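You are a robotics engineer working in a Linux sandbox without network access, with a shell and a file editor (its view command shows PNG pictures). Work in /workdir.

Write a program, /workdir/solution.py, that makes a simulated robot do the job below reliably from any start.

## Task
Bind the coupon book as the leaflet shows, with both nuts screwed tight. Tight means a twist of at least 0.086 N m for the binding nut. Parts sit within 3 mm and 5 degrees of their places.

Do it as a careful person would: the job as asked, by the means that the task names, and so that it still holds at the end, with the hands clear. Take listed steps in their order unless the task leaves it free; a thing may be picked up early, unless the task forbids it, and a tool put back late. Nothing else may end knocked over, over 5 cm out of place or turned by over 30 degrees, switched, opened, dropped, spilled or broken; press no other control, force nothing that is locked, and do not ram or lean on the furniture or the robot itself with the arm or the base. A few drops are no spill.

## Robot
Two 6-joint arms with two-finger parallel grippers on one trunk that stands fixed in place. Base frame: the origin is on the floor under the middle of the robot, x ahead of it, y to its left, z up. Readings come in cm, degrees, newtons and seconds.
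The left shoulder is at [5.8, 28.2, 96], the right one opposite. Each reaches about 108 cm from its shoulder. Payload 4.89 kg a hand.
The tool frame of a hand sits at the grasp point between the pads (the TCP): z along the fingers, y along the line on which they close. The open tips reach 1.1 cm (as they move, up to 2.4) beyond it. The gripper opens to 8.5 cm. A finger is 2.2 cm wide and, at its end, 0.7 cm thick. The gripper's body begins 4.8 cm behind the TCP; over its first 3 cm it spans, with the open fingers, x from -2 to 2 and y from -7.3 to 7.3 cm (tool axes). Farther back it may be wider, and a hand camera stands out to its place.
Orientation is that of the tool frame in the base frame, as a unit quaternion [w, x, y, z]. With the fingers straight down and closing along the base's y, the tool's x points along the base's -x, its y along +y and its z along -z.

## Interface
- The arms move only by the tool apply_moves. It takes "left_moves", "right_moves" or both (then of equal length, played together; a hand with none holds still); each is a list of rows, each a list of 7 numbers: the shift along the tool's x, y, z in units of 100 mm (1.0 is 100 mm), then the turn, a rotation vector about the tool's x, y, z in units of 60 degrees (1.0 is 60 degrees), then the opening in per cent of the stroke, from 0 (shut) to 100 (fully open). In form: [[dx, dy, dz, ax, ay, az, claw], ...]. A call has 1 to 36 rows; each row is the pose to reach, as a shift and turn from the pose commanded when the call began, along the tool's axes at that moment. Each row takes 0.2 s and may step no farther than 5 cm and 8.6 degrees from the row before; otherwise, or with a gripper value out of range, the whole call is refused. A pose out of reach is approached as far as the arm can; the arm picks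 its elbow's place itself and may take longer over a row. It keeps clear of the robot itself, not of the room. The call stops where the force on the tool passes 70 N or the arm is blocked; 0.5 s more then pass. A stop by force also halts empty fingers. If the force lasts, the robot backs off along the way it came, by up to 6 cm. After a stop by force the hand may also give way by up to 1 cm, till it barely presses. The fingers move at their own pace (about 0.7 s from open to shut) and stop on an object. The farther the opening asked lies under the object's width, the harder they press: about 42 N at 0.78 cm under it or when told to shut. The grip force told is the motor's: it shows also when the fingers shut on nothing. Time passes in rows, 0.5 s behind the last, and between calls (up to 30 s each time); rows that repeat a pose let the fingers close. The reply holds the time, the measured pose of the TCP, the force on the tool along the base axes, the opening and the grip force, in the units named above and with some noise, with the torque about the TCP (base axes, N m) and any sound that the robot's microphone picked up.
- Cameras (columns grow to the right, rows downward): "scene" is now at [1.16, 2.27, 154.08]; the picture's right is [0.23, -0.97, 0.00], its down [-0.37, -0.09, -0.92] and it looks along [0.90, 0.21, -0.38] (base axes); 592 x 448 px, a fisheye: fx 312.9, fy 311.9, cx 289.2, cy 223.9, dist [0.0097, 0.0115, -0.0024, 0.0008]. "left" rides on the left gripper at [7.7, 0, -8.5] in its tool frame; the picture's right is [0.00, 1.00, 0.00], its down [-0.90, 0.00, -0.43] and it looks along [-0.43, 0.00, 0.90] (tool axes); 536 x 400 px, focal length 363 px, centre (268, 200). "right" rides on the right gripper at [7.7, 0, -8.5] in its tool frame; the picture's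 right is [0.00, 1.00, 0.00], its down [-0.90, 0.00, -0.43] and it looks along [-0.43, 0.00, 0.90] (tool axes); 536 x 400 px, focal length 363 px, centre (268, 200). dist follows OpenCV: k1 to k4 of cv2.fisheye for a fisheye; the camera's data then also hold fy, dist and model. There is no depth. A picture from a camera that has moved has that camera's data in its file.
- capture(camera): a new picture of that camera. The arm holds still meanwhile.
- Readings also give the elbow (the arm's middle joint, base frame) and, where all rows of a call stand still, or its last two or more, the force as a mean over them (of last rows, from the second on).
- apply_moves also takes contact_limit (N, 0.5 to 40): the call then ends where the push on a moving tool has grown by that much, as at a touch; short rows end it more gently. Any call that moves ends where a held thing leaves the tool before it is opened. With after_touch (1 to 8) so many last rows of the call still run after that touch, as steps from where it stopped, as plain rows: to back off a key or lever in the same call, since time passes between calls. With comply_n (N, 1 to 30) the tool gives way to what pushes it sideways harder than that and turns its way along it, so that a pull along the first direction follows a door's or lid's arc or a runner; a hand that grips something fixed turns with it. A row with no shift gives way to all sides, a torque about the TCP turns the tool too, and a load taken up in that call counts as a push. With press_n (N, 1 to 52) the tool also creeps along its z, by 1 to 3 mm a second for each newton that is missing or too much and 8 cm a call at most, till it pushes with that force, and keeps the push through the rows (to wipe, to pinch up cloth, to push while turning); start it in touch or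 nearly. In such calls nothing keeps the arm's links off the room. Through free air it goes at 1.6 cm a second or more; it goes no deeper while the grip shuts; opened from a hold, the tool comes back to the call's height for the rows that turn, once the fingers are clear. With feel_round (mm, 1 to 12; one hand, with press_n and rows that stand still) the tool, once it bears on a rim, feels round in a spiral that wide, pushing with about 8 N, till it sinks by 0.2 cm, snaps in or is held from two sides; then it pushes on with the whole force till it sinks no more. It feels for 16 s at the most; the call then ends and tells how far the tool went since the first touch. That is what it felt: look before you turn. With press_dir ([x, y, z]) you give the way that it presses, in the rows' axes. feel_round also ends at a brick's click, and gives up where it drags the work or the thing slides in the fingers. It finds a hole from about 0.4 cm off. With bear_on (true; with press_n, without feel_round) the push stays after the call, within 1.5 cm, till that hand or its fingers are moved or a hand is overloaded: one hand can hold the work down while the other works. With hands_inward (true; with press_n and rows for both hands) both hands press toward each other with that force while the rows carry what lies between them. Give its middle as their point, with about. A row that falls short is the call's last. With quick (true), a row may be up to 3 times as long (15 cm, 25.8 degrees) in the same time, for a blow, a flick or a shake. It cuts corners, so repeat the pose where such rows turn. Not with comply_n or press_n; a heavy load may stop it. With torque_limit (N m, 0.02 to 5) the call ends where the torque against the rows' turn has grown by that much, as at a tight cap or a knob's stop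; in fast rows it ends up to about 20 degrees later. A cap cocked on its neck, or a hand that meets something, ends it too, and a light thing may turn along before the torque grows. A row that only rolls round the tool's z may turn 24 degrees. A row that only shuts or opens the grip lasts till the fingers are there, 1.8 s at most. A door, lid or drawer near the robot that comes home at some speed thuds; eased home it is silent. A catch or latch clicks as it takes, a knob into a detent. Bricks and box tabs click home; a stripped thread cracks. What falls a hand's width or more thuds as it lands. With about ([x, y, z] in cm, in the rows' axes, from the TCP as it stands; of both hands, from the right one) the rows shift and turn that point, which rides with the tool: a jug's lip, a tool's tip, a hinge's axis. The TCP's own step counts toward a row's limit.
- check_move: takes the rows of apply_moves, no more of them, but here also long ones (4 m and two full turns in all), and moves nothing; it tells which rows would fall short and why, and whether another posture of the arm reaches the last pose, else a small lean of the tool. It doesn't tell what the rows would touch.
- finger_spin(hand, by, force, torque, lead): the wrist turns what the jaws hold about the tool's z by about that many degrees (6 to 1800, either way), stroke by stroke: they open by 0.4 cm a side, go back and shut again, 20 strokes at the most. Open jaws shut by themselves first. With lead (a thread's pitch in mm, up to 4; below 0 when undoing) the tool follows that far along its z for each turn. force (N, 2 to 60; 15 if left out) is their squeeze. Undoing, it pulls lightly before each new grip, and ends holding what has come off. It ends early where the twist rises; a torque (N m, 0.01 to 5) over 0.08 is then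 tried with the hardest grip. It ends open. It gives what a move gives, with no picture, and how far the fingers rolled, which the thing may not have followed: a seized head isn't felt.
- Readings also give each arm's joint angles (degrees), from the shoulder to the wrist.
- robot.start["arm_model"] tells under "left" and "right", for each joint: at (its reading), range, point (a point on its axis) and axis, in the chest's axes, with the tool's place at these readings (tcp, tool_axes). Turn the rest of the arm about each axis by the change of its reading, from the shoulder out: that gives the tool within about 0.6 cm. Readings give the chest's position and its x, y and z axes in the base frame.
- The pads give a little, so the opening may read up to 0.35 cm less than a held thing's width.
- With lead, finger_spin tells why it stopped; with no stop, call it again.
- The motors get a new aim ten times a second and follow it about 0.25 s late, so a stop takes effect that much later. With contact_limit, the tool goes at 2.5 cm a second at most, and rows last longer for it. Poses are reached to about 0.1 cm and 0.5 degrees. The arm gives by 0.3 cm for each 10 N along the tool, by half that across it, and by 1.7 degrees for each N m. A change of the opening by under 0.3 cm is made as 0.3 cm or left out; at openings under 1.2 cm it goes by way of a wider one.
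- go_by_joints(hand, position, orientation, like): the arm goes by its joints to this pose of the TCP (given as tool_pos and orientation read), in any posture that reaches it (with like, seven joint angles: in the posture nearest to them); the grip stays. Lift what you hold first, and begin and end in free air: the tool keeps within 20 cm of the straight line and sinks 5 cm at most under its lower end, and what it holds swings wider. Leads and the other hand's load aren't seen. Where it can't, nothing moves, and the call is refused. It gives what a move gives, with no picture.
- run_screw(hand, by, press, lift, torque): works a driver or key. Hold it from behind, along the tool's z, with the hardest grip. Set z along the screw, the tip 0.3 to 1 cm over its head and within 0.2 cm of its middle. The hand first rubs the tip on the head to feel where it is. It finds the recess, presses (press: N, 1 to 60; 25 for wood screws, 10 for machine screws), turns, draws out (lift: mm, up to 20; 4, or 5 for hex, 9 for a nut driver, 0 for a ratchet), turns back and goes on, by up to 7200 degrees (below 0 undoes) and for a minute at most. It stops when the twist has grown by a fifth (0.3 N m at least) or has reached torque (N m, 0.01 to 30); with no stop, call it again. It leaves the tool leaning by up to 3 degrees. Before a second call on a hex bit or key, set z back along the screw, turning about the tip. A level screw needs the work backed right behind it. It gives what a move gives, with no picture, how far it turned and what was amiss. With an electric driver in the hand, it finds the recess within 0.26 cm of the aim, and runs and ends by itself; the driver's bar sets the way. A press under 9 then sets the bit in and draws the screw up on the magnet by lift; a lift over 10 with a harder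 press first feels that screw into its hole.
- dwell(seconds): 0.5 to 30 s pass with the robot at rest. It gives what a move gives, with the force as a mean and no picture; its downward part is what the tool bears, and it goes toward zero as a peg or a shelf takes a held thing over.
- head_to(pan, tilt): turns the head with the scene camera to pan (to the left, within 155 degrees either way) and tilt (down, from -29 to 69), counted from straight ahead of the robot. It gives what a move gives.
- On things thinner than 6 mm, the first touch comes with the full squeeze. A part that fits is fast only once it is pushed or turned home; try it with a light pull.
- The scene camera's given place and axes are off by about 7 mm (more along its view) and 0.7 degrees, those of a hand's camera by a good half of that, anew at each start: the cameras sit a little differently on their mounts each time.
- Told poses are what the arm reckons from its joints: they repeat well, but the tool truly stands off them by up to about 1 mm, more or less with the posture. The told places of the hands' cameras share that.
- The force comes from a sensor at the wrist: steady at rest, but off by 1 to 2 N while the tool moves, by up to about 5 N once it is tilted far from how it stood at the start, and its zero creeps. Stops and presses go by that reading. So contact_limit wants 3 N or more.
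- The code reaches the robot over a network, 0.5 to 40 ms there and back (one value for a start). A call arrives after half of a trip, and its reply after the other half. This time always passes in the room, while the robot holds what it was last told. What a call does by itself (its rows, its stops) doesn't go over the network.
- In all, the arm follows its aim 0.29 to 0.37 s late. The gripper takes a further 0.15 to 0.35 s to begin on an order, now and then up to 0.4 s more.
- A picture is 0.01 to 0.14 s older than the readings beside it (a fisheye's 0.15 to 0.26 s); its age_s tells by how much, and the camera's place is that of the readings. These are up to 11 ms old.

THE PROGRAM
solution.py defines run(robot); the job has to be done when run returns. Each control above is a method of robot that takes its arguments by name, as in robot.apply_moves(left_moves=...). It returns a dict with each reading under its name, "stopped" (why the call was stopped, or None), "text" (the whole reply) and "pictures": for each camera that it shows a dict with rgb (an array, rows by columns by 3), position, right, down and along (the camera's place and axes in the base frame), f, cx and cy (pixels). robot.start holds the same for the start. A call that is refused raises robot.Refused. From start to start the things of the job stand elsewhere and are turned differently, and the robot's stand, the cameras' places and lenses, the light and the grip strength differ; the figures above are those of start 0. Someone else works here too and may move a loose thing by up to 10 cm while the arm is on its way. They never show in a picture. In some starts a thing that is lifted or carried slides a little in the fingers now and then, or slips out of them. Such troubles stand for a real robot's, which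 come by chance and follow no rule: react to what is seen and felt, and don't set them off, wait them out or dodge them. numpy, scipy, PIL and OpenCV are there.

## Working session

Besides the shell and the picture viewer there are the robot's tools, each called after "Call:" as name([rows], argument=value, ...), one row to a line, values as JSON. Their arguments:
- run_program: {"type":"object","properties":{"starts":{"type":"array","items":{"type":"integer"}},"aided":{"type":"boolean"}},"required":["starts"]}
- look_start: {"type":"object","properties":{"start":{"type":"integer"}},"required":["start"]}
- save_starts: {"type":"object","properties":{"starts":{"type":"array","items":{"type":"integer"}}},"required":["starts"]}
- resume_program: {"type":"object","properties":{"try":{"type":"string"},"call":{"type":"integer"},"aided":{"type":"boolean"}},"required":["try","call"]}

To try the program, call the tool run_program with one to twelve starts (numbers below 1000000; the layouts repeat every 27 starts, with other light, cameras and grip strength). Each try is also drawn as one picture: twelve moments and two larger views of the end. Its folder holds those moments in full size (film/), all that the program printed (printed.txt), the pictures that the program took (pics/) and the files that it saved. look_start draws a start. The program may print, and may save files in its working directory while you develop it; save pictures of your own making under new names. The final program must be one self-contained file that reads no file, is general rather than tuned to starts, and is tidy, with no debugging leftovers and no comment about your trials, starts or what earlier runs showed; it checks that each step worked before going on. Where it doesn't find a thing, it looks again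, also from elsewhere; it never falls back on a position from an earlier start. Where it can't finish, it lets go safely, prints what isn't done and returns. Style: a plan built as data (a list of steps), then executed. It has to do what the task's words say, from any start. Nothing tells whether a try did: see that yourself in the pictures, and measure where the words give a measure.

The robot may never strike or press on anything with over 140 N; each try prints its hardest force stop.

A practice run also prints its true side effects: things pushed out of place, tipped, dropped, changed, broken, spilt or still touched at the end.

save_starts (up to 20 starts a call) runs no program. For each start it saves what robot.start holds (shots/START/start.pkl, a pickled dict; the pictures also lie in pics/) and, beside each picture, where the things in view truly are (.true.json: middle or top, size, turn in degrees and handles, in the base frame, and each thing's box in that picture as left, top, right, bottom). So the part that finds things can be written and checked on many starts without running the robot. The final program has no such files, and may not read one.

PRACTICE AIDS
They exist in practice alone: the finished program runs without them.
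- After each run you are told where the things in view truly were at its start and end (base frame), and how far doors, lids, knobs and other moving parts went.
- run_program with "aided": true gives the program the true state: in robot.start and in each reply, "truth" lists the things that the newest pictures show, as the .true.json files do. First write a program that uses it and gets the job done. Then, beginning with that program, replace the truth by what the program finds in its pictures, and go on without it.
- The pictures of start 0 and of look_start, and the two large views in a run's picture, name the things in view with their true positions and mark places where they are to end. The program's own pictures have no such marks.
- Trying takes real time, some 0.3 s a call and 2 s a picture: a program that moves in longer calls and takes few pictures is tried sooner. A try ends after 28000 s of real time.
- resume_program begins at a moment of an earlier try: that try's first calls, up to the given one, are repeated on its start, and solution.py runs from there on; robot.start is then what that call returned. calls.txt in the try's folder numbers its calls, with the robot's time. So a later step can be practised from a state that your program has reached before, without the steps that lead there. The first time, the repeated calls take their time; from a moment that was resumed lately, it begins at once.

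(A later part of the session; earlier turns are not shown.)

```bash
cd /workdir && cat src/b_vision.py
```

```text
# ---------------------------------------------------------------- pictures

BOARD_HUE = np.array([0.20, -0.26])


def told_pose(picture):
    pose = shift(*picture["position"])
    pose[:3, :3] = np.array([picture["right"], picture["down"], picture["along"]]).T
    return pose


def hue_of(rgb):
    """Red and blue against green, on a log scale: the same in light and shade."""
    logs = np.log(np.maximum(rgb, 0) + 6)
    return logs[..., ::2] - logs[..., 1:2]


class View:
    """A hand camera's picture, with the colour cast taken out and the hand's own fingers masked."""

    def __init__(self, picture, mount, tool, opening, load=None):
        self.told, self.tool = told_pose(picture), tool
        self.set_mount(mount)
        self.focal, self.centre = picture["f"], np.array([picture["cx"], picture["cy"]])
        self.rgb = cv2.GaussianBlur(np.asarray(picture["rgb"], np.float32), (0, 0), 0.7)
        hue = hue_of(self.rgb)
        self.light = np.log(self.rgb + 6).mean(axis=2)
        brown = (np.abs(hue - BOARD_HUE).max(axis=2) < 0.15) & (self.light > 3.8)
        cast = np.median(hue[brown], axis=0) - BOARD_HUE if brown.mean() > 0.1 else 0.0
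        self.hue = (hue - cast).astype(np.float32)
        self.free = np.zeros(self.light.shape, np.uint8)
        self.free[3:-3, 3:-3] = 1
        for side in (1, -1):
            self.blank(self.free, carry(tool, finger_points(opening) * [1, side, 1]))
        self.free_of_fingers = self.free.copy()
        self.held = load[0] if load else None
        if load:
            self.blank(self.free, carry(tool @ load[1], load[0].corners))

    def set_mount(self, mount):
        self.pose = self.told @ mount
        self.to_camera = inverse(self.pose)

    def project(self, points):
        seen = carry(self.to_camera, points)
        return seen[..., :2] / np.maximum(seen[..., 2:], 1.0) * self.focal + self.centre

    def scale_at(self, point):
        """Pixels to the cm."""
        return self.focal / max(carry(self.to_camera, point)[2], 1.0)

    def on_plane(self, pixels, z):
        rays = np.insert((np.asarray(pixels, float) - self.centre) / self.focal, 2, 1.0, axis=-1)
        rays = rays @ self.pose[:3, :3].T
        return self.pose[:3, 3] + rays * (z - self.pose[2, 3]) / np.minimum(rays[..., 2:], -0.3)

    def blank(self, mask, points):
        hull = cv2.convexHull(np.round(self.project(points)).astype(np.int32))
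        cv2.fillConvexPoly(mask, hull, 0)
        cv2.polylines(mask, [hull], True, 0, 9)

    def shows(self, pixels, thing=None):
        free = self.free_of_fingers if thing is self.held else self.free
        return sample(free, pixels, order=0) > 0

    def likeness(self, hue, spread=0.16):
        return np.exp(-((self.hue - np.float32(hue)) ** 2).sum(axis=2) / (2 * spread ** 2))

    def from_above(self, image, z, cell):
        """The image laid onto the level plane z; also the x and y of its first cell."""
        rows, columns = self.light.shape
        corners = self.on_plane([(0, 0), (columns, 0), (0, rows), (columns, rows)], z)[:, :2]
        low = np.maximum(corners.min(axis=0), self.pose[:2, 3] - 45)
        high = np.minimum(corners.max(axis=0), self.pose[:2, 3] + 45)
        x, y = np.meshgrid(np.arange(low[0], high[0], cell), np.arange(low[1], high[1], cell))
        pixels = self.project(np.dstack([x, y, np.full_like(x, z)])).astype(np.float32)
        return cv2.remap(image.astype(np.float32), pixels, None, cv2.INTER_LINEAR), low


def sample(image, pixels, order=1):
    where = [pixels[..., 1], pixels[..., 0]]
    if image.ndim == 2:
        return map_coordinates(image, where, order=order)
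    return np.stack([map_coordinates(image[..., k], where, order=order) for k in range(image.shape[2])], -1)


# ---------------------------------------------------------------- the parts

HOLES = np.array([[0.0, 5.0, 0.0], [0.0, -5.0, 0.0]])
HOLE_RADIUS = 0.3
POST_RADIUS, POST_HEIGHT = 0.25, 2.5
TIPS = HOLES + POST_HEIGHT * UP


class Plate:
    """A flat part. Its frame lies on its top face, midway between the holes, with x toward the spine."""

    def __init__(self, name, hue, spine, fore, half, thick, tab=None, punched=True):
        self.name, self.hue, self.thick, self.tab, self.punched = name, hue, thick, tab, punched
        self.spine, self.fore, self.half = spine, fore, half
        outline = [(-fore, -half), (spine, -half), (spine, half), (-fore, half)]
        if tab is not None:
            outline += [(-fore, tab + 1.5), (-fore - 0.8, tab + 1.5), (-fore - 0.8, tab - 1.5), (-fore, tab - 1.5)]
        self.outline = np.insert(np.array(outline), 2, 0.0, axis=1)
        self.corners = np.vstack([self.outline, self.outline - thick * UP])
        self.middle = np.array([(spine - fore) / 2, 0.0, -thick / 2])
        points, normals = [], []
        for a, b in zip(self.outline, np.roll(self.outline, -1, axis=0)):
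            length = np.linalg.norm(b - a)
            for along in np.linspace(0.3, length - 0.3, int(length / 0.4)):
                points.append(a + unit(b - a) * along)
                normals.append(np.cross(unit(b - a), UP))
        self.on_hole = np.arange(len(points) + 32 * punched) >= len(points)
        for hole, outward in product(HOLES[:2 * punched], circle(16)):
            points.append(hole + HOLE_RADIUS * outward)
            normals.append(-outward)
        self.points, self.normals = np.array(points), np.array(normals)

    def fore_at(self, y):
        return self.fore + (0.8 if self.tab is not None and abs(y - self.tab) < 2.6 else 0.0)

    def likeness(self, view):
        return view.likeness(self.hue)

    def contour(self, eye, reach):
        """Edge points and their outward directions; a side that faces the eye blurs its edge."""
        facing = (unit(eye - self.points) * self.normals).sum(axis=1)
        use = ((reach > 0.2) | (facing * self.thick < 0.025)) & ((reach < 0.35) | ~self.on_hole)
        return self.points[use], self.normals[use], np.cross(UP, self.normals[use])

    def template(self, yaw, cell):
        """+1 on the part, -1 round it and in its holes, as seen from above."""
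        size = int(9.5 / cell)
        x, y = np.meshgrid(*[np.arange(-size, size + 1) * cell] * 2)
        local = carry(turn(z=-yaw), np.dstack([x, y, 0 * x]))
        inside = np.zeros(x.shape, np.uint8)
        corners = np.round((carry(turn(z=yaw), self.outline)[:, :2] / cell + size) * 16).astype(np.int32)
        cv2.fillPoly(inside, [corners], 1, shift=4)
        band = cv2.dilate(inside, np.ones((5, 5), np.uint8)) - inside
        weights = inside / inside.sum() - band / band.sum()
        in_hole = np.hypot(local[..., 0], np.abs(local[..., 1]) - HOLES[0, 1]) < HOLE_RADIUS
        weights[in_hole] -= 0.15 / in_hole.sum()
        return weights.astype(np.float32)

    def guesses(self, view, z, cell=0.25):
        """The places on the level plane z that look most like the part."""
        likeness = self.likeness(view) * view.free
        if likeness.sum() < 500:
            return []
        image, corner = view.from_above(likeness - 0.3 * view.free, z, cell)
        yaws = np.arange(0, 360, 5)
        scores = np.array([cv2.filter2D(image, -1, self.template(yaw, cell), borderType=cv2.BORDER_CONSTANT)
                           for yaw in yaws])
        found = []
        while len(found) < 4 and scores.max() > 0.35:
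            k, row, column = np.unravel_index(scores.argmax(), scores.shape)
            found.append(shift(*corner + cell * np.array([column, row]), z) @ turn(z=yaws[k]))
            alike = np.abs((yaws - yaws[k] + 180) % 360 - 180) < 90
            scores[alike, max(row - 20, 0):row + 20, max(column - 20, 0):column + 20] = 0
        return found


class Bar(Plate):
    """The bar has the hue of board and table; it is told by its two dark holes."""

    def likeness(self, view):
        return view.likeness(self.hue, 0.12) * (view.light > 3.7)

    def guesses(self, view, z, cell=0.08):
        light, corner = view.from_above(view.light, z, cell)
        wood, _ = view.from_above(self.likeness(view) * view.free, z, cell)
        ring = np.zeros((17, 17), np.uint8)
        cv2.circle(ring, (8, 8), 7, 1)
        depth = cv2.erode(light, ring) - cv2.blur(light, (3, 3))
        dark = (depth > 0.25) & (cv2.filter2D(wood, -1, ring / ring.sum()) > 0.6)
        centres = cv2.connectedComponentsWithStats(dark.astype(np.uint8))[3][1:] * cell + corner
        return [shift(*(a + b) / 2, z) @ turn(z=np.degrees(np.arctan2(*(b - a)[::-1])) - 90)
                for a, b in combinations(centres, 2) if abs(np.linalg.norm(b - a) - 10) < 0.5]


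class Bound(Plate):
    """The bar on the front cover, in the bar's frame, with those edges of both that no nut can hide."""

    def __init__(self, bar, cover):
        super().__init__("book", cover.hue, -bar.fore, cover.fore, cover.half, cover.thick, punched=False)
        self.bar = bar
        self.strip = Plate("book", cover.hue, -bar.fore, cover.fore, cover.half, cover.thick, punched=False)
        of_cover = self.points[:, 0] < -bar.fore - 0.6
        of_bar = np.abs(np.abs(bar.points[:, 1]) - HOLES[0, 1]) > 1.5
        self.points = np.vstack([self.points[of_cover] - bar.thick * UP, bar.points[of_bar]])
        self.normals = np.vstack([self.normals[of_cover], bar.normals[of_bar]])
        self.on_hole = np.zeros(len(self.points), bool)

    def likeness(self, view):
        return np.maximum(self.strip.likeness(view), self.bar.likeness(view))

    def guesses(self, view, z, cell=0.25):
        return [shift(z=self.bar.thick) @ guess for guess in self.strip.guesses(view, z - self.bar.thick, cell)]


PURPLE = (0.21, 0.67)
BACK = Plate("back cover", PURPLE, 0.9, 4.9, 7.6, 0.3, punched=False)
BLUE = Plate("blue coupon", (-0.36, 0.31), 0.8, 4.1, 7.4, 0.2, tab=-5.4)
GREEN = Plate("green coupon", (-0.46, -0.43), 0.8, 4.1, 7.4, 0.2, tab=-1.8)
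YELLOW = Plate("yellow coupon", (0.09, -0.85), 0.8, 4.1, 7.4, 0.2, tab=1.8)
PINK = Plate("pink coupon", (0.38, 0.19), 0.8, 4.1, 7.4, 0.2, tab=5.4)
FRONT = Plate("front cover", PURPLE, 0.9, 4.2, 7.6, 0.3)
BAR = Bar("binding bar", (0.18, -0.28), 0.8, 0.8, 7.4, 0.9)
BOUND = Bound(BAR, FRONT)
HEARTS = np.array([[-2.45, 5.5, 0.0], [-2.45, -5.5, 0.0]])
BOARD = Plate("work board", BOARD_HUE, 15.5, 15.5, 35.0, 0.6, punched=False)
LAYERS = [BACK, BLUE, GREEN, YELLOW, PINK, FRONT, BAR]


def seat_of(plate):
    """The plate's place in the finished book, in the back cover's frame."""
    return shift(z=sum(layer.thick for layer in LAYERS[1:LAYERS.index(plate) + 1]))


# ---------------------------------------------------------------- fitting the parts to pictures

@dataclass
class Edges:
    """Points of a part (in its own frame) and the edges that one picture has for them."""
    view: View
    points: np.ndarray
    pixels: np.ndarray
    across: np.ndarray
    sought: int

    def misses(self, pose):
        return ((self.view.project(carry(pose, self.points)) - self.pixels) * self.across).sum(axis=1)


def trace(thing, view, pose, reach):
    """Look across each expected edge, up to reach, for a sharp change that has the thing's colour inside."""
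    points, normals, tangents = thing.contour(carry(inverse(pose), view.pose[:3, 3]), reach)
    pixels, outward, onward = (view.project(carry(pose, points + 0.01 * way)) for way in (0, normals, tangents))
    across = unit(onward - pixels)[:, ::-1] * [1, -1]
    across *= np.sign(((outward - pixels) * across).sum(axis=1))[:, None]
    shown = view.shows(pixels, thing)
    points, pixels, across = points[shown], pixels[shown], across[shown]
    image, likeness = view.rgb, thing.likeness(view)
    span = max(reach * view.scale_at(pose[:3, 3]), 2.5)
    steps = np.arange(-span - 0.5, span + 0.6, 0.5)
    lines = pixels[:, None] + steps[:, None] * across[:, None]
    change = sample(image, lines + 0.5 * across[:, None]) - sample(image, lines - 0.5 * across[:, None])
    slope = np.linalg.norm(change, axis=-1)
    inner = sample(likeness, lines - 2.5 * across[:, None])
    score = slope * np.minimum(inner * 2, 1) * np.exp(-0.5 * (steps / span) ** 2)
    peak = (slope[:, 1:-1] >= slope[:, :-2]) & (slope[:, 1:-1] > slope[:, 2:])
    score = score[:, 1:-1] * peak
    row, best = np.arange(len(points)), score.argmax(axis=1)
    before, top, after = (slope[row, best + k] for k in range(3))
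    fine = 0.25 * (before - after) / np.minimum(before - 2 * top + after, -1e-6)
    found = pixels + (steps[best + 1] + fine)[:, None] * across
    good = score[row, best] > 4.0
    return Edges(view, points[good], found[good], across[good], len(points))


@dataclass
class Fit:
    pose: np.ndarray
    edges: list

    @property
    def matched(self):
        return sum(int((np.abs(e.misses(self.pose)) < 0.9).sum()) for e in self.edges)

    @property
    def quality(self):
        """The share of the edges in view that lie where the pose puts them."""
        return self.matched / max(sum(e.sought for e in self.edges), 40)


LYING = (5.0, 5.0, 0.1, 0.3, 0.3, 30.0)
ANYHOW = (5.0, 5.0, 1.0, 10.0, 10.0, 30.0)
NEAR = (0.5, 0.3, 0.15, 0.08)
WIDE = (0.9,) + NEAR


def fit(thing, views, guess, doubt=LYING, reaches=NEAR):
    """Move the guess till the thing's edges lie on those of the views; doubt is how far it may be off."""
    six = np.zeros(6)
    for reach in reaches:
        edges = [trace(thing, view, guess @ from_six(six), reach) for view in views]

        def misses(trial):
            pose = guess @ from_six(trial)
            return np.concatenate([e.misses(pose) for e in edges])

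        six = settle(misses, six, np.array(doubt), softness=0.4 + 4 * reach)
    return Fit(guess @ from_six(six), edges)


def settle(misses, start, doubt, softness):
    """Least squares that discounts stray edges and keeps the unknowns near zero as far as they are in doubt."""
    def residuals(trial):
        off = misses(trial)
        return np.r_[np.sign(off) * softness * np.sqrt(np.log1p((off / softness) ** 2)), 0.7 * trial / doubt]

    return least_squares(residuals, start, method="lm", max_nfev=12 * len(start), xtol=1e-4, ftol=1e-4).x


def best_fit(thing, views, guesses, doubt=ANYHOW, least=0.85):
    """The guess that fits best, or None if none fits well."""
    best = None
    for guess in guesses:
        found = fit(thing, views, guess, doubt, WIDE)
        if found.quality >= least and (best is None or found.matched > best.matched):
            best = found
            if found.quality > 0.95 and found.matched > 0.8 * len(thing.points):
                break
    return best


def find_disc(view, pose, radius, reach, bright):
    """The best match for an even disc in a contrasting rim, near the pose and in its plane: (middle, contrast)."""
    steps = np.linspace(-reach, reach, int(reach / 0.0075) + 1)
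    centres = box_points(steps, steps, (0,))
    glow = np.sqrt(view.rgb[..., :2].mean(axis=2)) * (1 if bright else -1)
    core, inner, outer = (sample(glow, view.project(carry(pose, centres[:, None] + radius * share * circle(16))))
                          for share in (0.3, 0.7, 1.32))
    contrast = np.sort(inner - outer, axis=1)[:, :12].mean(axis=1) - np.hstack([core, inner]).std(axis=1)
    return carry(pose, centres[contrast.argmax()]), contrast.max()


def find_tip(view, point, reach=0.21):
    """The pixel of a post's flat, bright end near the point; None if there is none."""
    middle, contrast = find_disc(view, shift(*point), 0.17, reach, bright=True)
    whole = view.shows(view.project(middle + POST_RADIUS * circle(8)), view.held).all()
    return view.project(middle) if whole and contrast > 0.25 else None


def fit_posts(view, book, posts=(0, 1)):
    """The back cover's pose, set right by the ends of these posts; None unless they all show."""
    if not posts:
        return book
    tips = TIPS[list(posts)]
    pixels = [find_tip(view, tip) for tip in carry(book, tips)]
    if any(pixel is None for pixel in pixels):
        return None

    def misses(six):
        return (view.project(carry(book @ from_six(six), tips)) - pixels).ravel()

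    doubt = (2.0, 2.0, 0.1, 0.01, 0.01, 20.0) if len(pixels) == 2 else (2.0, 2.0, 0.01, 0.01, 0.01, 0.5)
    six = settle(misses, np.zeros(6), np.array(doubt), 5.0)
    return book @ from_six(six) if np.abs(misses(six)).max() < 1.0 else None


# ---------------------------------------------------------------- the nuts

NUT_RADIUS, NUT_HEIGHT = 0.95, 1.2
NUT_PROFILE = ((0.84, -0.6), (0.92, -0.52), (0.92, 0.0), (0.89, 0.46), (0.2, 0.6))


class Nut:
    """A cap nut. Its frame lies in its middle, with z toward the closed top."""
    name = "binding nut"
    corners = np.vstack([radius * circle(36) + height * UP for radius, height in NUT_PROFILE])

    def __init__(self, pose):
        self.pose = pose

    @property
    def middle(self):
        return self.pose[:3, 3]

    @property
    def upright(self):
        return slope_of(self.pose) < 1


def seat_of_nut(post):
    """The place of a nut that is screwed down, in the back cover's frame."""
    return seat_of(BAR) @ shift(*HOLES[post] + NUT_HEIGHT / 2 * UP)


def brass(view):
    """+1 where the picture has the hue of brass, -1 elsewhere."""
    return np.clip((-0.5 - view.hue[..., 1]) / 0.08, -1, 1) - 2.0 * (view.hue[..., 0] < -0.15)


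def brass_spots(view, z, others):
    """The middles of nut-sized brass patches, laid onto the level plane z; others are known yellow shapes."""
    patches = (brass(view) > 0) * view.free
    for points in others:
        view.blank(patches, points)
    patches = cv2.morphologyEx(patches, cv2.MORPH_OPEN, np.ones((3, 3)))
    _, _, stats, centres = cv2.connectedComponentsWithStats(patches)
    spots = view.on_plane(centres[1:], z)
    return [spot for spot, area in zip(spots, stats[1:, cv2.CC_STAT_AREA]) if 1.3 < area / view.scale_at(spot) ** 2 < 5.5]


def brass_outline(view, point):
    """Pixels on the outline of the brass patch that covers the point."""
    radii = np.arange(0.3, 1.8, 0.015) * view.scale_at(point)
    rays = view.project(point) + radii[:, None] * circle(36)[:, None, :2]
    ends = np.cumsum(sample(brass(view), rays), axis=1).argmax(axis=1)
    pixels = rays[np.arange(36), ends]
    return pixels[(ends > 4) & (ends < len(radii) - 5) & view.shows(pixels, view.held)]


def outline_misses(view, pixels, pose):
    """How far, in cm, outline pixels lie outside the silhouette of a nut."""
    directions = circle(72)[:, :2].T
    extent = (view.project(carry(pose, Nut.corners)) @ directions).max(axis=0)
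    return (pixels @ directions - extent).max(axis=1) / view.scale_at(pose[:3, 3])


def fit_nut(outlines, guess, doubt):
    """The pose that fits the outlines, given as (view, pixels), and its mean miss in cm."""
    def misses(trial):
        pose = guess @ from_six([*trial[:5], 0.0])
        return 25 * (np.concatenate([outline_misses(*outline, pose) for outline in outlines]) - trial[5])

    solved = np.zeros(6)
    for softness in (5.0, 1.0):
        solved = settle(misses, solved, np.array([*doubt, 0.02]), softness)
    return guess @ from_six([*solved[:5], 0.0]), np.minimum(np.abs(misses(solved)) / 25, 0.15).mean()


def find_cap(view, pose):
    """Where the middle of a nut shows that is expected at this pose; None if none shows there."""
    outline = brass_outline(view, pose[:3, 3])
    if len(outline) < 18:
        return None
    found, miss = fit_nut([(view, outline)], pose, (1.0, 1.0, 1.0, 0.01, 0.01))
    seen = view.on_plane(view.project(found[:3, 3]), pose[2, 3])
    return seen if miss < 0.07 and np.linalg.norm(seen - pose[:3, 3]) < 0.5 else None


def shape_nut(outlines, middle):
    """The pose of a nut that may stand, lean or lie; None if the outlines are not those of a nut."""
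    free = (1.0, 1.0, 1.0, 60.0, 60.0)
    leans = [turn()] + [turn(z=yaw) @ turn(y=slope) for slope in (45, 90) for yaw in range(0, 360, 90)]
    pose, miss = min((fit_nut(outlines, shift(*middle) @ lean, free) for lean in leans), key=lambda found: found[1])
    if miss > 0.06:
        return None
    ways = [fit_nut(outlines, pose @ turn(x=angle), free) for angle in (0, 180)]
    pose = min(ways, key=lambda way: way[1] - 0.02 * hole_seen(outlines, way[0]))[0]
    if not 13 < slope_of(pose) < 167:
        holed = max(hole_seen(outlines, way[0]) for way in ways)
        pose = fit_nut(outlines, shift(*pose[:3, 3]) @ turn(x=180 * holed), (1.0, 1.0, 1.0, 0.01, 0.01))[0]
    return pose


def hole_seen(outlines, pose):
    """Whether a picture that looks onto the nut's underside shows the dark hole in it."""
    under = pose @ shift(z=-NUT_HEIGHT / 2)
    facing = [view for view, _ in outlines if angle_between(view.pose[:3, 3] - under[:3, 3], -under[:3, 2]) < 65]
    return bool(facing) and np.mean([find_disc(view, under, 0.27, 0.2, bright=False)[1] for view in facing]) > 0.5
```

```bash
cd /workdir && cat src/c_bench.py
```

```text
# ---------------------------------------------------------------- the work place

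DESK_HEIGHT = 74.5
REST_HEIGHT = 0.9


@dataclass
class Roof:
    """The top of an obstacle: a rectangle in the xy plane of a pose, grown by a radius."""
    pose: np.ndarray
    low: tuple = (0.0, 0.0)
    high: tuple = (0.0, 0.0)
    radius: float = 0.0

    def headroom(self, points, margin):
        heights = (points - self.pose[:3, 3]) @ self.pose[:3, 2] / self.pose[2, 2]
        local = ((points - heights[:, None] * UP - self.pose[:3, 3]) @ self.pose[:3, :3])[:, :2]
        outside = np.linalg.norm(local - np.clip(local, self.low, self.high), axis=1)
        return heights[outside < self.radius + margin].min(initial=99.0)


def headroom(points, roofs, margin=0.25):
    """How far the points can sink before one of them meets something."""
    return min(roof.headroom(points, margin) for roof in roofs)


def roofs_of(plate, pose):
    roofs = [Roof(pose, (-plate.fore, -plate.half), (plate.spine, plate.half))]
    if plate.tab is not None:
        roofs.append(Roof(pose, (-plate.fore - 0.8, plate.tab - 1.5), (0.0, plate.tab + 1.5)))
    return roofs


class Bench:
    """The two arms and all that is known of the things before them."""

    def __init__(self, robot):
        self.arms = [Arm(robot, "left"), Arm(robot, "right")]
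        self.active = self.arms[0]
        self.level = DESK_HEIGHT
        self.wall = np.inf
        self.board = None
        self.fixtures = [Roof(shift(z=self.level), radius=np.inf)]
        self.book = None
        self.top = BACK
        self.loose = {}
        self.nuts = []
        self.capped = set()
        self.tight = set()
        self.home = None
        self.failed = []
        self.unsure = False

    def stacked(self):
        return LAYERS[:LAYERS.index(self.top) + 1]

    def roofs(self, but=None):
        """All obstacles, but for one loose thing; BACK stands for the whole book."""
        roofs = list(self.fixtures)
        if but is not BACK:
            roofs += [Roof(shift(*tip), radius=POST_RADIUS) for tip in carry(self.book, TIPS)]
            roofs += [Roof(self.book @ shift(*TIPS[post] + NUT_HEIGHT * UP), radius=NUT_RADIUS) for post in self.capped]
            for plate in self.stacked():
                roofs += roofs_of(plate, self.book @ seat_of(plate))
        for plate, pose in self.loose.items():
            roofs += roofs_of(plate, pose) if plate is not but else []
        return roofs + [Roof(shift(*nut.middle + UP * (0.6 if nut.upright else 1.0)), radius=NUT_RADIUS + 0.1)
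                        for nut in self.nuts if nut is not but]

    def yellow_shapes(self, but=None):
        """Point sets round all that has the hue of brass and is neither a loose nut nor the nut on that post."""
        yellow, front = (self.loose.get(plate, self.book @ seat_of(plate)) for plate in (YELLOW, FRONT))
        shapes = [carry(yellow, YELLOW.outline if YELLOW in self.loose else YELLOW.outline[4:])]
        shapes += [carry(front, heart + 1.1 * circle(8)) for heart in HEARTS]
        return shapes + [carry(self.book, Nut.corners + TIPS[post] + 0.3 * UP) for post in self.capped - {but}]

    def use(self, arm):
        """Take the other arm out of the way."""
        if self.active is not arm:
            self.park(self.active)
        self.active = arm
        return arm

    def park(self, arm):
        self.travel(arm, shift(55, 42 * arm.side, self.level + 23) @ tool_turn(90 * arm.side))

    def raised(self, arm, pose):
        """The pose, lifted if need be till the hand and its load clear all that lies on the bench."""
        points = finger_points(arm.opening)
        points = np.vstack([points, points * [1, -1, 1]] + ([carry(arm.load[1], arm.load[0].corners)] if arm.load else []))
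        return shift(z=max(self.level + 4.5 - carry(pose, points)[:, 2].min(), 0.0)) @ pose

    def travel(self, arm, goal):
        """Up, across and down; the hand turns only where it has room before the leaflet."""
        way = [self.raised(arm, arm.aim), self.raised(arm, goal)]
        if np.abs(tool_angles(goal) - tool_angles(arm.aim))[0] > 20:
            way[1:1] = [shift(x=min(self.wall - 13 - pose[0, 3], 0.0)) @ pose for pose in way]
        self.go(arm, *way, goal, step=2.5 if arm.load else 4.5)

    def go(self, arm, *goals, **options):
        stopped = arm.move(*goals, **options)
        self.check_load(arm)
        if stopped:
            raise Trouble(f"the {arm.name} hand was stopped on its way")

    def check_load(self, arm):
        if arm.load and not arm.holds():
            self.lose_load(arm)

    def lose_load(self, arm):
        thing, held = arm.load
        arm.load = None
        if thing in self.loose:
            self.loose[thing] = levelled(arm.pose @ held, self.level + thing.thick)
        else:
            thing.pose = shift(*arm.pose[:2, 3], self.level)
        raise Trouble(f"the {thing.name} slipped out of the fingers")

    def look_from(self, arm, orientation, point, seen_at):
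        """A picture with the point near seen_at (right, down, along), as far as reach and room allow."""
        pose = self.raised(arm, arm.drawn_in(arm.aimed(orientation, point, seen_at)))
        while headroom(carry(pose, hand_points(arm.asked)), self.fixtures) < 1.0:
            pose = shift(x=-0.5) @ pose
        self.travel(self.use(arm), pose)
        return arm.look()

    def look_at(self, arm, point, distance):
        """A picture of the point from about this far, with the camera looking nearly straight down."""
        arm.asked = STROKE
        return self.look_from(arm, tool_turn(90 * arm.side, 20), point, (0.0, -0.12 * distance, distance))

    def nearest_arm(self, point):
        """The arm at work if it is well placed to look at the point, else the better placed one."""
        return min(self.arms, key=lambda arm: np.linalg.norm(point - arm.shoulder) - 6 * (arm is self.active))


# ---------------------------------------------------------------- finding things

def sweep(bench):
    """Pictures of the whole desk from above, by arm."""
    views = {}
    for arm in bench.arms:
        views[arm] = [bench.look_at(arm, np.array([82.0, y, bench.level]), 38.0)
                      for y in np.array([38.0, 23.0, 8.0]) * arm.side - 9.0]
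    return views


def all_of(views):
    return sum(views.values(), [])


def spot(plate, views, guesses_in, least=0.85):
    """The best fit of a plate that lies level anywhere in the views and shows an edge on every side, or None."""
    def whole(found):
        edges = trace(plate, found.edges[0].view, found.pose, 0.3)
        return len(edges.points) > (least - 0.05) * edges.sought

    fits = [best_fit(plate, [view], [guess], (5.0, 5.0, 0.5, 1.5, 1.5, 30.0), least)
            for view in views for guess in guesses_in(view)]
    return max(filter(whole, filter(None, fits)), key=lambda found: found.matched, default=None)


def spot_loose(bench, plate, views):
    return spot(plate, views, lambda view: plate.guesses(view, bench.level + 0.9))


def face_of(top):
    """What shows of a book with this layer on top."""
    return BOUND if top is BAR else top


def top_guesses(bench, view, top):
    """Where the top layer of the book may lie in the picture."""
    return face_of(top).guesses(view, bench.level + BACK.thick + seat_of(top)[2, 3])


def calibrate(bench, arm, plate, pose):
    """Find how the hand's camera really sits, from four pictures of a card and a touch on it."""
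    side, edges = arm.side, []
    arm.asked = STROKE
    for yaw, tilt, seen_at in ((90 * side, 15, (-7 * side, -4, 27)), (-90 * side, 0, (0, -2, 19)),
                               (0, 0, (0, -2.5, 17)), (90 * side, 25, (0, -2, 19))):
        view = bench.look_from(arm, tool_turn(yaw, tilt), carry(pose, plate.middle), seen_at)
        found = best_fit(plate, [view], [pose] + plate.guesses(view, pose[2, 3]))
        if found is None or np.linalg.norm(found.pose[:2, 3] - pose[:2, 3]) > 3.0:
            raise Trouble(f"the {plate.name} is no longer where it was seen")
        edges += found.edges

    def misses(trial, touched=None):
        card = pose @ from_six(trial[6:])
        for each in edges:
            each.view.set_mount(from_six(trial[:6]))
        height = [] if touched is None else [100 * carry(inverse(card), touched)[2]]
        return np.concatenate([each.misses(card) for each in edges] + [height])

    doubt = np.array([0.3, 0.3, 0.3, 0.4, 0.4, 0.4, 5.0, 5.0, 1.0, 0.5, 0.5, 30.0])
    solved = settle(misses, np.zeros(12), doubt, 3.0)
    if np.median(np.abs(misses(solved))) > 0.6:
        raise Trouble(f"the {plate.name} moved while it was being measured")
    arm.asked = 1.5
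    touched = touch(bench, arm, carry(pose @ from_six(solved[6:]), plate.middle * [1, 1, 0]), 90 * side)
    solved = settle(lambda trial: misses(trial, touched), solved, doubt, 30.0)
    arm.mount, arm.calibrated = from_six(solved[:6]), True


def touch(bench, arm, point, yaw):
    """Where the finger tips meet the surface that is expected at the point."""
    onto = shift(*point + tip_reach(arm.asked) * UP) @ tool_turn(yaw)
    bench.travel(arm, shift(z=0.9) @ onto)
    if not arm.feel(shift(z=-0.6) @ onto, force=3.0, step=0.1):
        raise Trouble("the fingers found nothing to touch")
    return carry(arm.pose, (0, 0, tip_reach(arm.opening)))


def note_plates(bench, views):
    for plate in LAYERS[len(bench.stacked()):]:
        found = spot_loose(bench, plate, views)
        if found:
            bench.loose[plate] = found.pose


def nut_spots(bench, view):
    spots = brass_spots(view, bench.level + NUT_HEIGHT / 2, bench.yellow_shapes())
    return [spot for spot in spots if spot[0] < bench.wall and abs(spot[1] - bench.board[1, 3]) < BOARD.half + 8]


def note_nuts(bench, views):
    spots = [spot for view in views for spot in nut_spots(bench, view)]
    bench.nuts = []
    while spots:
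        near = np.linalg.norm(np.array(spots) - spots[0], axis=1) < 1.4
        bench.nuts.append(Nut(shift(*np.array(spots)[near].mean(axis=0))))
        spots = list(np.array(spots)[~near])


def note_fixtures(bench, views, middle):
    """The table, the board on it, the rests under the raised cards and the leaflet behind."""
    spread = np.vstack([middle] + [carry(pose, plate.outline) for plate, pose in bench.loose.items() if plate is not BAR])
    board = max((fit(BOARD, views, shift(*guess[:2], bench.level), LYING, (reach,) + WIDE)
                 for guess, reach in ((middle, 1.5), ((spread.min(axis=0) + spread.max(axis=0)) / 2, 3.0))),
                key=lambda found: found.matched)
    bench.board = board.pose
    table = bench.level - BOARD.thick * (board.quality > 0.4)
    bench.fixtures = [Roof(shift(z=table), radius=np.inf)] + roofs_of(BOARD, bench.board)
    for plate, pose in bench.loose.items():
        if pose[2, 3] - plate.thick > bench.level + REST_HEIGHT / 2:
            under = levelled(pose, bench.level + REST_HEIGHT)
            bench.fixtures += [Roof(under, (-4.1, y - 0.4), (0.2, y + 0.4)) for y in (-4.0, 4.0)]
    white = np.vstack([view.on_plane(np.argwhere((np.abs(view.hue).max(axis=2) < 0.08) & (view.light > 4.6)
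                                                 & (view.free > 0))[:, ::-1], table) for view in views])
    across, along = carry(inverse(bench.board), white).T[:2]
    behind = white[(across > BOARD.spine) & (np.abs(along) < 20), 0]
    bench.wall = np.percentile(behind, 1) if len(behind) > 300 else bench.board[0, 3] + BOARD.spine + 4.0
    bench.fixtures.append(Roof(shift(bench.wall, 0, table) @ turn(y=-75), (0.0, -99.0), (40.0, 99.0)))


def survey(bench):
    """Find every part, and the true seats of both hand cameras."""
    for arm in bench.arms:
        bench.park(arm)
        arm.set_fingers(0.0)
        arm.strength = arm.squeeze
    views = sweep(bench)
    for arm in bench.arms[::-1]:
        if not arm.calibrated:
            cards = [(plate, spot_loose(bench, plate, views[arm])) for plate in LAYERS[1:-1]]
            cards = [(plate, found.pose) for plate, found in cards if found]
            if not cards:
                raise Trouble(f"the {arm.name} hand's camera sees no card")
            calibrate(bench, arm, *min(cards, key=lambda card: np.linalg.norm(card[1][:3, 3] - arm.shoulder)))
        for view in views[arm]:
            view.set_mount(arm.mount)
    views = all_of(views)
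    note_book(bench, views, BACK)
    middle = carry(bench.book, BACK.middle)
    find_book(bench)
    bench.level = bench.book[2, 3] - BACK.thick
    note_plates(bench, views)
    note_fixtures(bench, views, middle)
    note_nuts(bench, views)


def note_book(bench, views, top):
    found = spot(face_of(top), views, lambda view: top_guesses(bench, view, top), 0.85 if top is BACK else 0.7)
    if found is None:
        raise Trouble("the book is not in sight")
    bench.book = levelled(found.pose, found.pose[2, 3]) @ inverse(seat_of(top))


def measure_book(bench, view, posts, top, anywhere=False):
    """Put the book where its top layer and these posts show, bare or with a nut; False if they don't."""
    seat = seat_of(top)
    for guess in [bench.book @ seat] + (top_guesses(bench, view, top) if anywhere else []):
        found = best_fit(face_of(top), [view], [guess], (5.0, 5.0, 0.2, 0.3, 0.3, 30.0), least=0.6)
        if found is None:
            continue
        rough = levelled(found.pose, found.pose[2, 3]) @ inverse(seat)
        capped = {post for post in posts if top is BAR and find_cap(view, rough @ seat_of_nut(post)) is not None}
        bare = set(posts) - capped
        book = fit_posts(view, rough, sorted(bare))
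        if book is None and top is BACK:
            book = fit_posts(view, rough @ shift(BACK.spine - BACK.fore) @ turn(z=180))
        if book is not None and not bare & bench.tight:
            bench.book, bench.capped = book, (bench.capped | capped) - bare
            return True
    return False


def look_at_book(bench, top, arm=None, distance=19.0):
    middle = carry(bench.book @ seat_of(top), BACK.middle)
    return bench.look_at(arm or bench.nearest_arm(middle), middle, distance)


def find_book(bench, arm=None, top=None):
    """Look for the book where it was, then from higher up, then all over the desk."""
    top, believed = top or bench.top, bench.book
    with suppress(Trouble):
        for distance in (19.0, 32.0, 22.0, None, 19.0):
            if distance is None:
                note_book(bench, all_of(sweep(bench)), top)
                continue
            view, posts = look_at_book(bench, top, arm, distance), (0, 1) if distance < 25 else ()
            if measure_book(bench, view, posts, top, anywhere=True) and posts:
                return view
    bench.book = believed
    raise Trouble("the book is not in sight")


def see_plate(bench, plate, view):
    """Update the place of a loose plate from one picture; False if it doesn't show there."""
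    believed = bench.loose[plate]
    found = best_fit(plate, [view], [believed], least=0.9)
    if found is None:
        level = plate.guesses(view, bench.level + plate.thick + 0.5)
        leaning = [guess @ lean for guess in level[:2] for lean in (turn(x=9), turn(x=-9), turn(y=15), turn(y=-15))]
        found = best_fit(plate, [view], level + leaning, least=0.8)
    if found:
        bench.loose[plate] = found.pose
    return found is not None


def find_plate(bench, plate):
    """Look for a loose plate where it was, then from higher up, then all over the desk."""
    for distance in (20.0, 32.0, None, 20.0):
        if distance is None:
            note_plates(bench, all_of(sweep(bench)))
        elif plate in bench.loose:
            middle = carry(bench.loose[plate], plate.middle)
            if see_plate(bench, plate, bench.look_at(bench.nearest_arm(middle), middle, distance)):
                return
    raise Trouble(f"the {plate.name} is not in sight")
```

```bash
cd /workdir && cat src/d_stack.py src/z_plan.py log.py
```

```text
# ---------------------------------------------------------------- stacking the plates

GAP = 0.55
PINCH = 0.5


@dataclass
class Grip:
    """A way to take a plate by its long edges: the tool's pose in the plate's frame."""
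    arm: Arm
    tool: np.ndarray
    width: float
    style: tuple
    grounded: bool


def grip_pose(plate, end, tilt, offset, roll, depth):
    """The camera is toward that end; the fingers are offset the other way and reach depth under the top face."""
    width = plate.spine + plate.fore_at(-end * offset)
    lean, sunk = np.radians(max(abs(tilt), 0.1)), max(depth - plate.thick / 2, 0.05)
    behind, ahead = sunk * np.tan(lean), min(sunk / np.tan(lean), 2.2 / np.cos(lean) - sunk * np.tan(lean))
    way = 1 if tilt >= 0 else -1
    middle = shift(plate.spine - width / 2, 0.0, -plate.thick / 2) @ turn(y=roll)
    corner = shift(0.0, -end * (offset + way * (ahead - behind) / 2), -sunk) @ turn(x=end * tilt)
    return middle @ corner @ tool_turn(-90 * end) @ shift(1.1 * way, 0, -tip_reach(width)), width


def hand_room(tool, width, roofs):
    """The headroom of the hand as it shuts on, or lets go of, a thing of this width."""
    return headroom(carry(tool, np.vstack([hand_points(width), hand_points(width + 2 * GAP)])), roofs)


def seat_for(bench, plate, held, arm):
    """Where the plate is to go; the bar fits either way round."""
    seats = [bench.book @ seat_of(plate) @ turn(z=yaw) for yaw in ((0, 180) if plate is BAR else (0,))]
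    return min(seats, key=lambda seat: abs(tool_angles(seat @ inverse(held))[0] - 90 * arm.side))


def grips_on(bench, plate, pose, roll):
    """The grips with this roll that have room where the plate lies, as (cost, style, tool, width, grounded)."""
    roofs = bench.roofs(but=plate)
    for end, tilt, offset in product((1, -1), (15, 0, 25, 35, -10, 45), (1.8, 0.0, 3.0, -1.2, 4.5, -3.0)):
        if plate.tab is not None and 1.0 < abs(-end * offset - plate.tab) < 2.9:
            continue
        full = plate.thick + (0.6 if plate is not BAR else -0.12)
        tool, width = grip_pose(plate, end, tilt, offset, roll, full)
        room = hand_room(pose @ tool, width, roofs)
        depth = full + min(room, 0.0)
        bite = depth - width / 2 * np.sin(np.radians(abs(roll)))
        if bite > min(plate.thick - 0.12, 0.4):
            cost = 4 * (full - bite) + 0.03 * abs(tilt - (15 if room > -0.4 else 0)) + 0.25 * abs(offset - 1.8)
            yield cost, (plate, end, tilt, offset, roll), *grip_pose(plate, end, tilt, offset, roll, depth), room < 0


def choose_grip(bench, plate, pose, goal=None):
    """The best grip that works both where the plate lies and at its goal (if none is given, on the posts)."""
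    options, roofs = [], bench.roofs(but=plate)
    for roll in (0, 6, -6, 12, -12, 20, -20):
        for (cost, style, tool, width, grounded), arm in product(grips_on(bench, plate, pose, roll), bench.arms):
            take = pose @ tool
            give = (seat_for(bench, plate, inverse(tool), arm) if goal is None else goal) @ tool
            if arm.reaches(take) and arm.reaches(give) and hand_room(give, width, roofs) > -0.95:
                spare = FULL_STRETCH - max(arm.stretch(take), arm.stretch(give))
                cost += (0.4 * max(3 - spare, 0) + 0.002 * abs(tool_angles(give)[0] - 90 * arm.side)
                         + 0.02 * abs(pose[1, 3] - arm.shoulder[1]) + 0.6 * bench.failed.count(style))
                options.append((cost, Grip(arm, tool, width, style, grounded)))
        if options:
            return min(options, key=lambda option: option[0])[1]
    return None


def see_load(bench, arm, view):
    """Tell from the picture how the held plate sits in the fingers now."""
    plate, held = arm.load
    swung = [turn(y=angle) @ held for angle in (0, 7, -7, 15, -15)]
    slid = [shift(x, 0, z) @ held for x, z in ((0, 0.6), (1.0, 0), (-1.0, 0))]
    found = best_fit(plate, [view], [view.tool @ guess for guess in swung + slid], least=0.7)
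    if found is None:
        arm.follow([arm.aim] * 2)
        bench.check_load(arm)
        raise Trouble(f"the {plate.name} is not held as it should be")
    arm.load = (plate, inverse(view.tool) @ found.pose)
    return view


def close_on(bench, arm, tool, width, grounded, name):
    """Sink the open fingers round a thing and pinch it."""
    arm.asked = width + 2 * GAP
    bench.go(arm, shift(z=1.6) @ tool, settle=3)
    arm.feel(shift(z=-0.4 * grounded) @ tool, step=0.2 if grounded else 0.4)
    if arm.pose[2, 3] > tool[2, 3] + 0.4:
        raise Trouble(f"the fingers met something beside the {name}")
    arm.set_fingers(width - PINCH)
    if not arm.holds() or abs(arm.opening - width) > 0.4:
        raise Trouble(f"the fingers missed the {name}")


def pick_plate(bench, plate):
    """Take a loose plate by its long edges and lift it; returns the arm that has it."""
    for _ in range(4):
        grip = choose_grip(bench, plate, bench.loose[plate]) if plate in bench.loose else None
        if grip is None:
            find_plate(bench, plate)
            continue
        arm, believed = bench.use(grip.arm), bench.loose[plate]
        arm.asked = grip.width + 3.0
        bench.travel(arm, shift(z=6.0) @ believed @ grip.tool)
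        if not see_plate(bench, plate, arm.look()):
            find_plate(bench, plate)
        elif np.abs(carry(bench.loose[plate], HOLES) - carry(believed, HOLES)).max() < 0.3:
            break
    else:
        raise Trouble(f"no hand can get at the {plate.name}")
    bench.failed.append(grip.style)
    close_on(bench, arm, bench.loose[plate] @ grip.tool, grip.width, grip.grounded, plate.name)
    arm.load = (plate, inverse(arm.pose) @ bench.loose[plate])
    bench.go(arm, bench.raised(arm, arm.aim), step=1.2)
    see_load(bench, arm, arm.look())
    bench.failed.remove(grip.style)
    return arm


def let_go(bench, arm):
    arm.load = None
    arm.set_fingers(arm.opening + 2 * GAP)
    bench.go(arm, shift(z=1.0) @ arm.aim, step=0.5, settle=0)
    bench.go(arm, bench.raised(arm, shift(z=4.0) @ arm.aim), step=1.5)


def set_down(bench, arm, pose):
    """Lower the load at the pose till it or the fingers touch, and let go of it."""
    tool = pose @ inverse(arm.load[1])
    bench.travel(arm, shift(z=1.5) @ tool)
    arm.feel(shift(z=-0.3) @ tool, force=3.0, step=0.2)
    let_go(bench, arm)


def align(bench, arm, height):
    """Bring the holes of the held plate over the posts, its underside this far above their ends."""
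    plate, held = arm.load
    seat = seat_for(bench, plate, held, arm)
    wanted = placed(seat, carry(bench.book, (0, 0, POST_HEIGHT + height + plate.thick)))
    for _ in range(3):
        bench.go(arm, wanted @ inverse(held), step=1.0)
        see_load(bench, arm, arm.look())
        held = arm.load[1]
        if np.linalg.norm(carry(inverse(wanted) @ arm.pose @ held, HOLES)[:, :2] - HOLES[:, :2], axis=1).max() < 0.06:
            return


def stir_down(arm, goal):
    """Sink to the goal, stirring lightly where the rim of a hole comes to rest on a post; False if it stays up."""
    for radius in (0.12, 0.2):
        if not arm.feel(goal, force=3.0, step=0.15):
            return True
        if not arm.holds():
            return False
        sinking = arm.pose[2, 3] - goal[2, 3] - np.linspace(0.05, 0.2, 17)
        ways = np.vstack([circle(8), circle(8), np.zeros(3)]) * radius + sinking[:, None] * UP
        arm.follow([shift(*way) @ goal for way in ways], contact_limit=8.0)
    return not arm.feel(goal, force=3.0, step=0.15)


def thread(bench, arm):
    """Lower the held plate over both posts and let it go just above the stack."""
    plate, held = arm.load
    tool = seat_for(bench, plate, held, arm) @ inverse(held)
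    aside = np.sign(tool[:3, 1] @ bench.book[:3, 0]) * (7.2 if plate is not BAR else 4.5)
    view = bench.look_from(arm, tool, carry(bench.book, 2 * UP), (aside, -3.7, 19.5))
    if not measure_book(bench, see_load(bench, arm, view), (0, 1), bench.top):
        raise Trouble("the posts are not where they were")
    bench.go(arm, shift(z=POST_HEIGHT + 1.5 + plate.thick - seat_of(plate)[2, 3])
             @ seat_for(bench, plate, held, arm) @ inverse(arm.load[1]), step=2.0, settle=0)
    align(bench, arm, 0.3)
    before = arm.load[1]
    entered = stir_down(arm, shift(z=-0.8) @ arm.aim)
    bench.check_load(arm)
    see_load(bench, arm, arm.look())
    held = arm.load[1]
    if not entered or np.abs(carry(held, HOLES) - carry(before, HOLES)).max() > 0.25:
        raise Trouble(f"the {plate.name} caught on a post")
    tool = seat_for(bench, plate, held, arm) @ inverse(held)
    tool = shift(z=max(0.1, 0.12 - hand_room(tool, arm.opening, bench.roofs(but=plate)))) @ tool
    arm.feel(tool, force=3.0, step=0.2)
    let_go(bench, arm)


def is_seated(bench, plate, view):
    """Whether the picture shows the plate lying in its place on the posts."""
    seat = bench.book @ seat_of(plate)
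    found = best_fit(plate, [view], [seat], (5.0, 5.0, 1.0, 3.0, 3.0, 30.0), least=0.8)
    if found is None:
        return False
    book = fit_posts(view, levelled(found.pose, bench.book[2, 3]))
    if book is None:
        return False
    bench.book = book
    return np.abs(carry(inverse(book @ seat_of(plate)) @ found.pose, HOLES) - HOLES).max() < 0.25


def seated_after_all(bench, plate):
    """Find the book anew after trouble; True if the plate lies in its place on it."""
    if is_seated(bench, plate, look_at_book(bench, plate)):
        return True
    for top in (bench.top, plate):
        with suppress(Trouble):
            return is_seated(bench, plate, find_book(bench, top=top))
    return False


def stack_plate(bench, plate):
    """Put one plate on the posts and see that it lies there."""
    if not (bench.unsure and seated_after_all(bench, plate)):
        arm = pick_plate(bench, plate)
        thread(bench, arm)
        bench.loose[plate] = bench.book @ seat_of(plate)
        if not is_seated(bench, plate, look_at_book(bench, plate, arm)):
            raise Trouble(f"the {plate.name} does not lie on the posts")
    bench.loose.pop(plate, None)
    bench.top = plate


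def slide_book(bench, goal):
    """Take the book by the middle of its bar and slide it over the board."""
    options = []
    for arm, end, tilt in product(bench.arms, (1, -1), (0, 15, 30, 45)):
        grip = seat_of(BAR) @ grip_pose(BAR, end, tilt, 0.0, 0.0, BAR.thick - 0.25)[0]
        tools = [bench.book @ grip, goal @ grip]
        if all(arm.reaches(tool) and hand_room(tool, BAR.spine + BAR.fore, bench.fixtures) > 0 for tool in tools):
            spare = FULL_STRETCH - max(arm.stretch(tool) for tool in tools)
            options.append((0.02 * tilt + 0.4 * max(3 - spare, 0) + 0.5 * (arm is not bench.active), arm, grip))
    if not options:
        raise Trouble("no hand can slide the book")
    _, arm, grip = min(options, key=lambda option: option[0])
    find_book(bench, arm)
    arm.asked = BAR.spine + BAR.fore + 2 * GAP
    bench.travel(arm, shift(z=4.0) @ bench.book @ grip)
    close_on(bench, arm, bench.book @ grip, BAR.spine + BAR.fore, False, BAR.name)
    held = inverse(arm.pose) @ bench.book
    bench.go(arm, levelled(goal, bench.book[2, 3]) @ inverse(held), step=0.4)
    bench.book = levelled(arm.pose @ held, bench.book[2, 3])
    let_go(bench, arm)
    find_book(bench, arm)


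# ---------------------------------------------------------------- the plan

@dataclass
class Step:
    what: str
    action: object
    arguments: tuple = ()
    tries: int = 8


PLAN = [Step("find the parts", survey, tries=3),
        *[Step(f"put the {plate.name} on the posts", stack_plate, (plate,)) for plate in LAYERS[1:]],
        Step("screw the first nut tight", bind_post),
        Step("screw the second nut tight", bind_post),
        Step("leave the book where it lay", bring_home, tries=2)]


def make_safe(bench):
    """Put back what the working hand holds, or else set it down where it is, and lift the hand clear."""
    arm = bench.active
    with suppress(Trouble):
        if arm.load:
            thing = arm.load[0]
            bench.go(arm, bench.raised(arm, arm.aim), step=1.0)
            set_down(bench, arm, bench.loose[thing] if thing in bench.loose else thing.pose)
    with suppress(Trouble):
        if arm.load:
            arm.feel(shift(z=bench.level - arm.aim[2, 3]) @ arm.aim, force=3.0)
        let_go(bench, arm)


def carry_out(bench, step):
    """Try a step till it works; False if it never does."""
    for attempt in range(step.tries):
        bench.unsure = attempt > 0
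        try:
            step.action(bench, *step.arguments)
            return True
        except Trouble as trouble:
            print(f"Trying to {step.what}: {trouble}.")
            make_safe(bench)
    return False


def run(robot):
    bench = Bench(robot)
    for number, step in enumerate(PLAN):
        if not carry_out(bench, step):
            print("Not done: " + "; ".join(left.what for left in PLAN[number:]) + ".")
            break
    for arm in bench.arms:
        with suppress(Trouble):
            bench.park(arm)


# ---- development logging (not part of the final program)
import builtins as _b, pickle as _pk, time as _tm
np.set_printoptions(precision=2, suppress=True, linewidth=170)
_log = []
_n = [0]
def LOG(*a):
    _log.append('%d ' % _n[0] + ' '.join(str(x) for x in a)); open('log.txt', 'a').write(_log[-1] + '\n')
def print(*a):
    LOG('PRINT', *a); _b.print(_n[0], *a)
class _Spy:
    def __init__(s, r): s.r = r; s.start = r.start; s.Refused = r.Refused
    def __getattr__(s, k):
        def f(**kw):
            _n[0] += 1
            rep = getattr(s.r, k)(**kw)
            if rep.get('stopped') or 'sound' in rep.get('text', '').lower() or 'heard' in rep.get('text', '').lower() or k not in ('apply_moves', 'capture'):
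                LOG('  reply', k, rep.get('time'), (rep.get('stopped') or '')[:110], [l for l in rep.get('text', '').split('\n') if not l.startswith(('left', 'right', 'time', 'chest', 'head', 'stopped'))])
            return rep
        return f
def _wrap(name, show):
    if name not in globals(): return
    g = globals()[name]
    def f(*a, **k):
        r = g(*a, **k)
        LOG(name, *show(r, *a, **k)); return r
    globals()[name] = f
_wrap('calibrate', lambda r, b, arm, p, pose: (arm.name, p.name, to_six(arm.mount)))
_wrap('touch', lambda r, b, arm, p, y: (p, r, arm.force))
_wrap('survey', lambda r, b: ([a.strength for a in b.arms], 'level', round(b.level, 2), 'wall', b.wall, 'board', to_six(b.board), 'book', to_six(b.book), [(p.name, to_six(q)[[0,1,2,5]]) for p, q in b.loose.items()], [n.middle for n in b.nuts]))
_wrap('choose_grip', lambda r, b, p, *a: (p.name, None if r is None else (r.arm.name, r.style[1:], bool(r.grounded))))
_wrap('see_plate', lambda r, b, p, v: (p.name, r, to_six(b.loose[p])))
_wrap('see_load', lambda r, b, arm, v: (to_six(arm.load[1])[:3], to_six(arm.pose @ arm.load[1]), arm.opening, arm.squeeze, arm.force))
_wrap('measure_book', lambda r, b, v, *a, **k: (r, to_six(b.book), b.capped))
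_wrap('is_seated', lambda r, b, p, v: (p.name, r, to_six(b.book)))
_wrap('posts_below', lambda r, b, v: (r,))
_wrap('see_nut', lambda r, b, arm, n, o: (r, arm.name, n.middle, n.pose[:3, 2]))
_wrap('fit_nut_', lambda r, *a: (r[1],))
_wrap('hole_seen', lambda r, o, p: (r, p[:3, 2]))
_wrap('nut_slide', lambda r, *a: (r,))
_wrap('straight_grip', lambda r, b, arm, n: (arm.name, None if r is None else (r[:3, 3], tool_angles(r))))
_wrap('righting_grip', lambda r, b, n: (r[0].name, r[1][:3, 3], tool_angles(r[1]), r[2]))
_wrap('close_on', lambda r, b, arm, t, *a: (arm.pose[:3, 3] - t[:3, 3], arm.opening, arm.squeeze, arm.force))
_wrap('set_on_post', lambda r, b, arm, p: (arm.pose[:3, 3] - carry(b.book, TIPS[p]), arm.squeeze))
_wrap('grip_anew', lambda r, b, arm, t, y=0: (t, arm.pose[:3, 3], arm.opening, round(r, 3)))
_wrap('stir_down', lambda r, arm, g: (r, arm.pose[:3, 3] - g[:3, 3]))
_steps = []
_wrap('feel_twist', lambda r, b, arm, f, y, press: (round(press, 1), r, ' '.join(_steps), _steps.clear()))
_wrap('slide_book', lambda r, b, g: (to_six(g), to_six(b.book)))
_wrap('find_cap', lambda r, v, p: (None if r is None else r - p[:3, 3],))
_wrap('nut_height', lambda r, *a: (r,))
_wrap('choose_post', lambda r, b: (r[0], r[1].name))
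_roll = Arm.roll
def _roll2(s, by, *a, **k):
    r = _roll(s, by, *a, **k)
    if k.get('press_n') and by > 6: LOG('  roll', by, r, s.pose[:3, 3], round(tool_angles(s.pose)[0]), s.force, s.moment[2])
    if k.get('press_n') and by < 6: _steps.append('%.2f/%.2f/%d' % (s.moment[2], s.pose[2, 3] - tip_reach(s.opening) - 76.9, s.opening * 100 - 100))
    return r
Arm.roll = _roll2
for _s in PLAN: _s.action = globals()[_s.action.__name__]
def _enc(o):
    if isinstance(o, Plate): return ('G', [k for k, v in globals().items() if v is o and k.isupper()][0])
    if isinstance(o, Arm): return ('A', o.name)
    if isinstance(o, (Roof, Nut)): return ('O', type(o).__name__, _enc(o.__dict__))
    if isinstance(o, np.ndarray): return ('N', o.tolist())
    if isinstance(o, dict): return ('D', [(_enc(k), _enc(v)) for k, v in o.items()])
    if isinstance(o, (list, tuple, set)): return (type(o).__name__, [_enc(x) for x in o])
    return ('V', o.item() if isinstance(o, np.generic) else o)
def _dump(b, step):
    arms = {a.name: _enc({k: v for k, v in a.__dict__.items() if k not in ('robot', 'reply')}) for a in b.arms}
    open('state_%d.txt' % _n[0], 'w').write(repr((PLAN.index(step), arms, _enc(b.__dict__))))
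    LOG('STEP', step.what, b.active.reply.get('time'))
_carry_out = carry_out
def carry_out(b, step):
    _dump(b, step); return _carry_out(b, step)
_run = run
def run(robot):
    _run(_Spy(robot))
    LOG('cpu', _tm.process_time())
```

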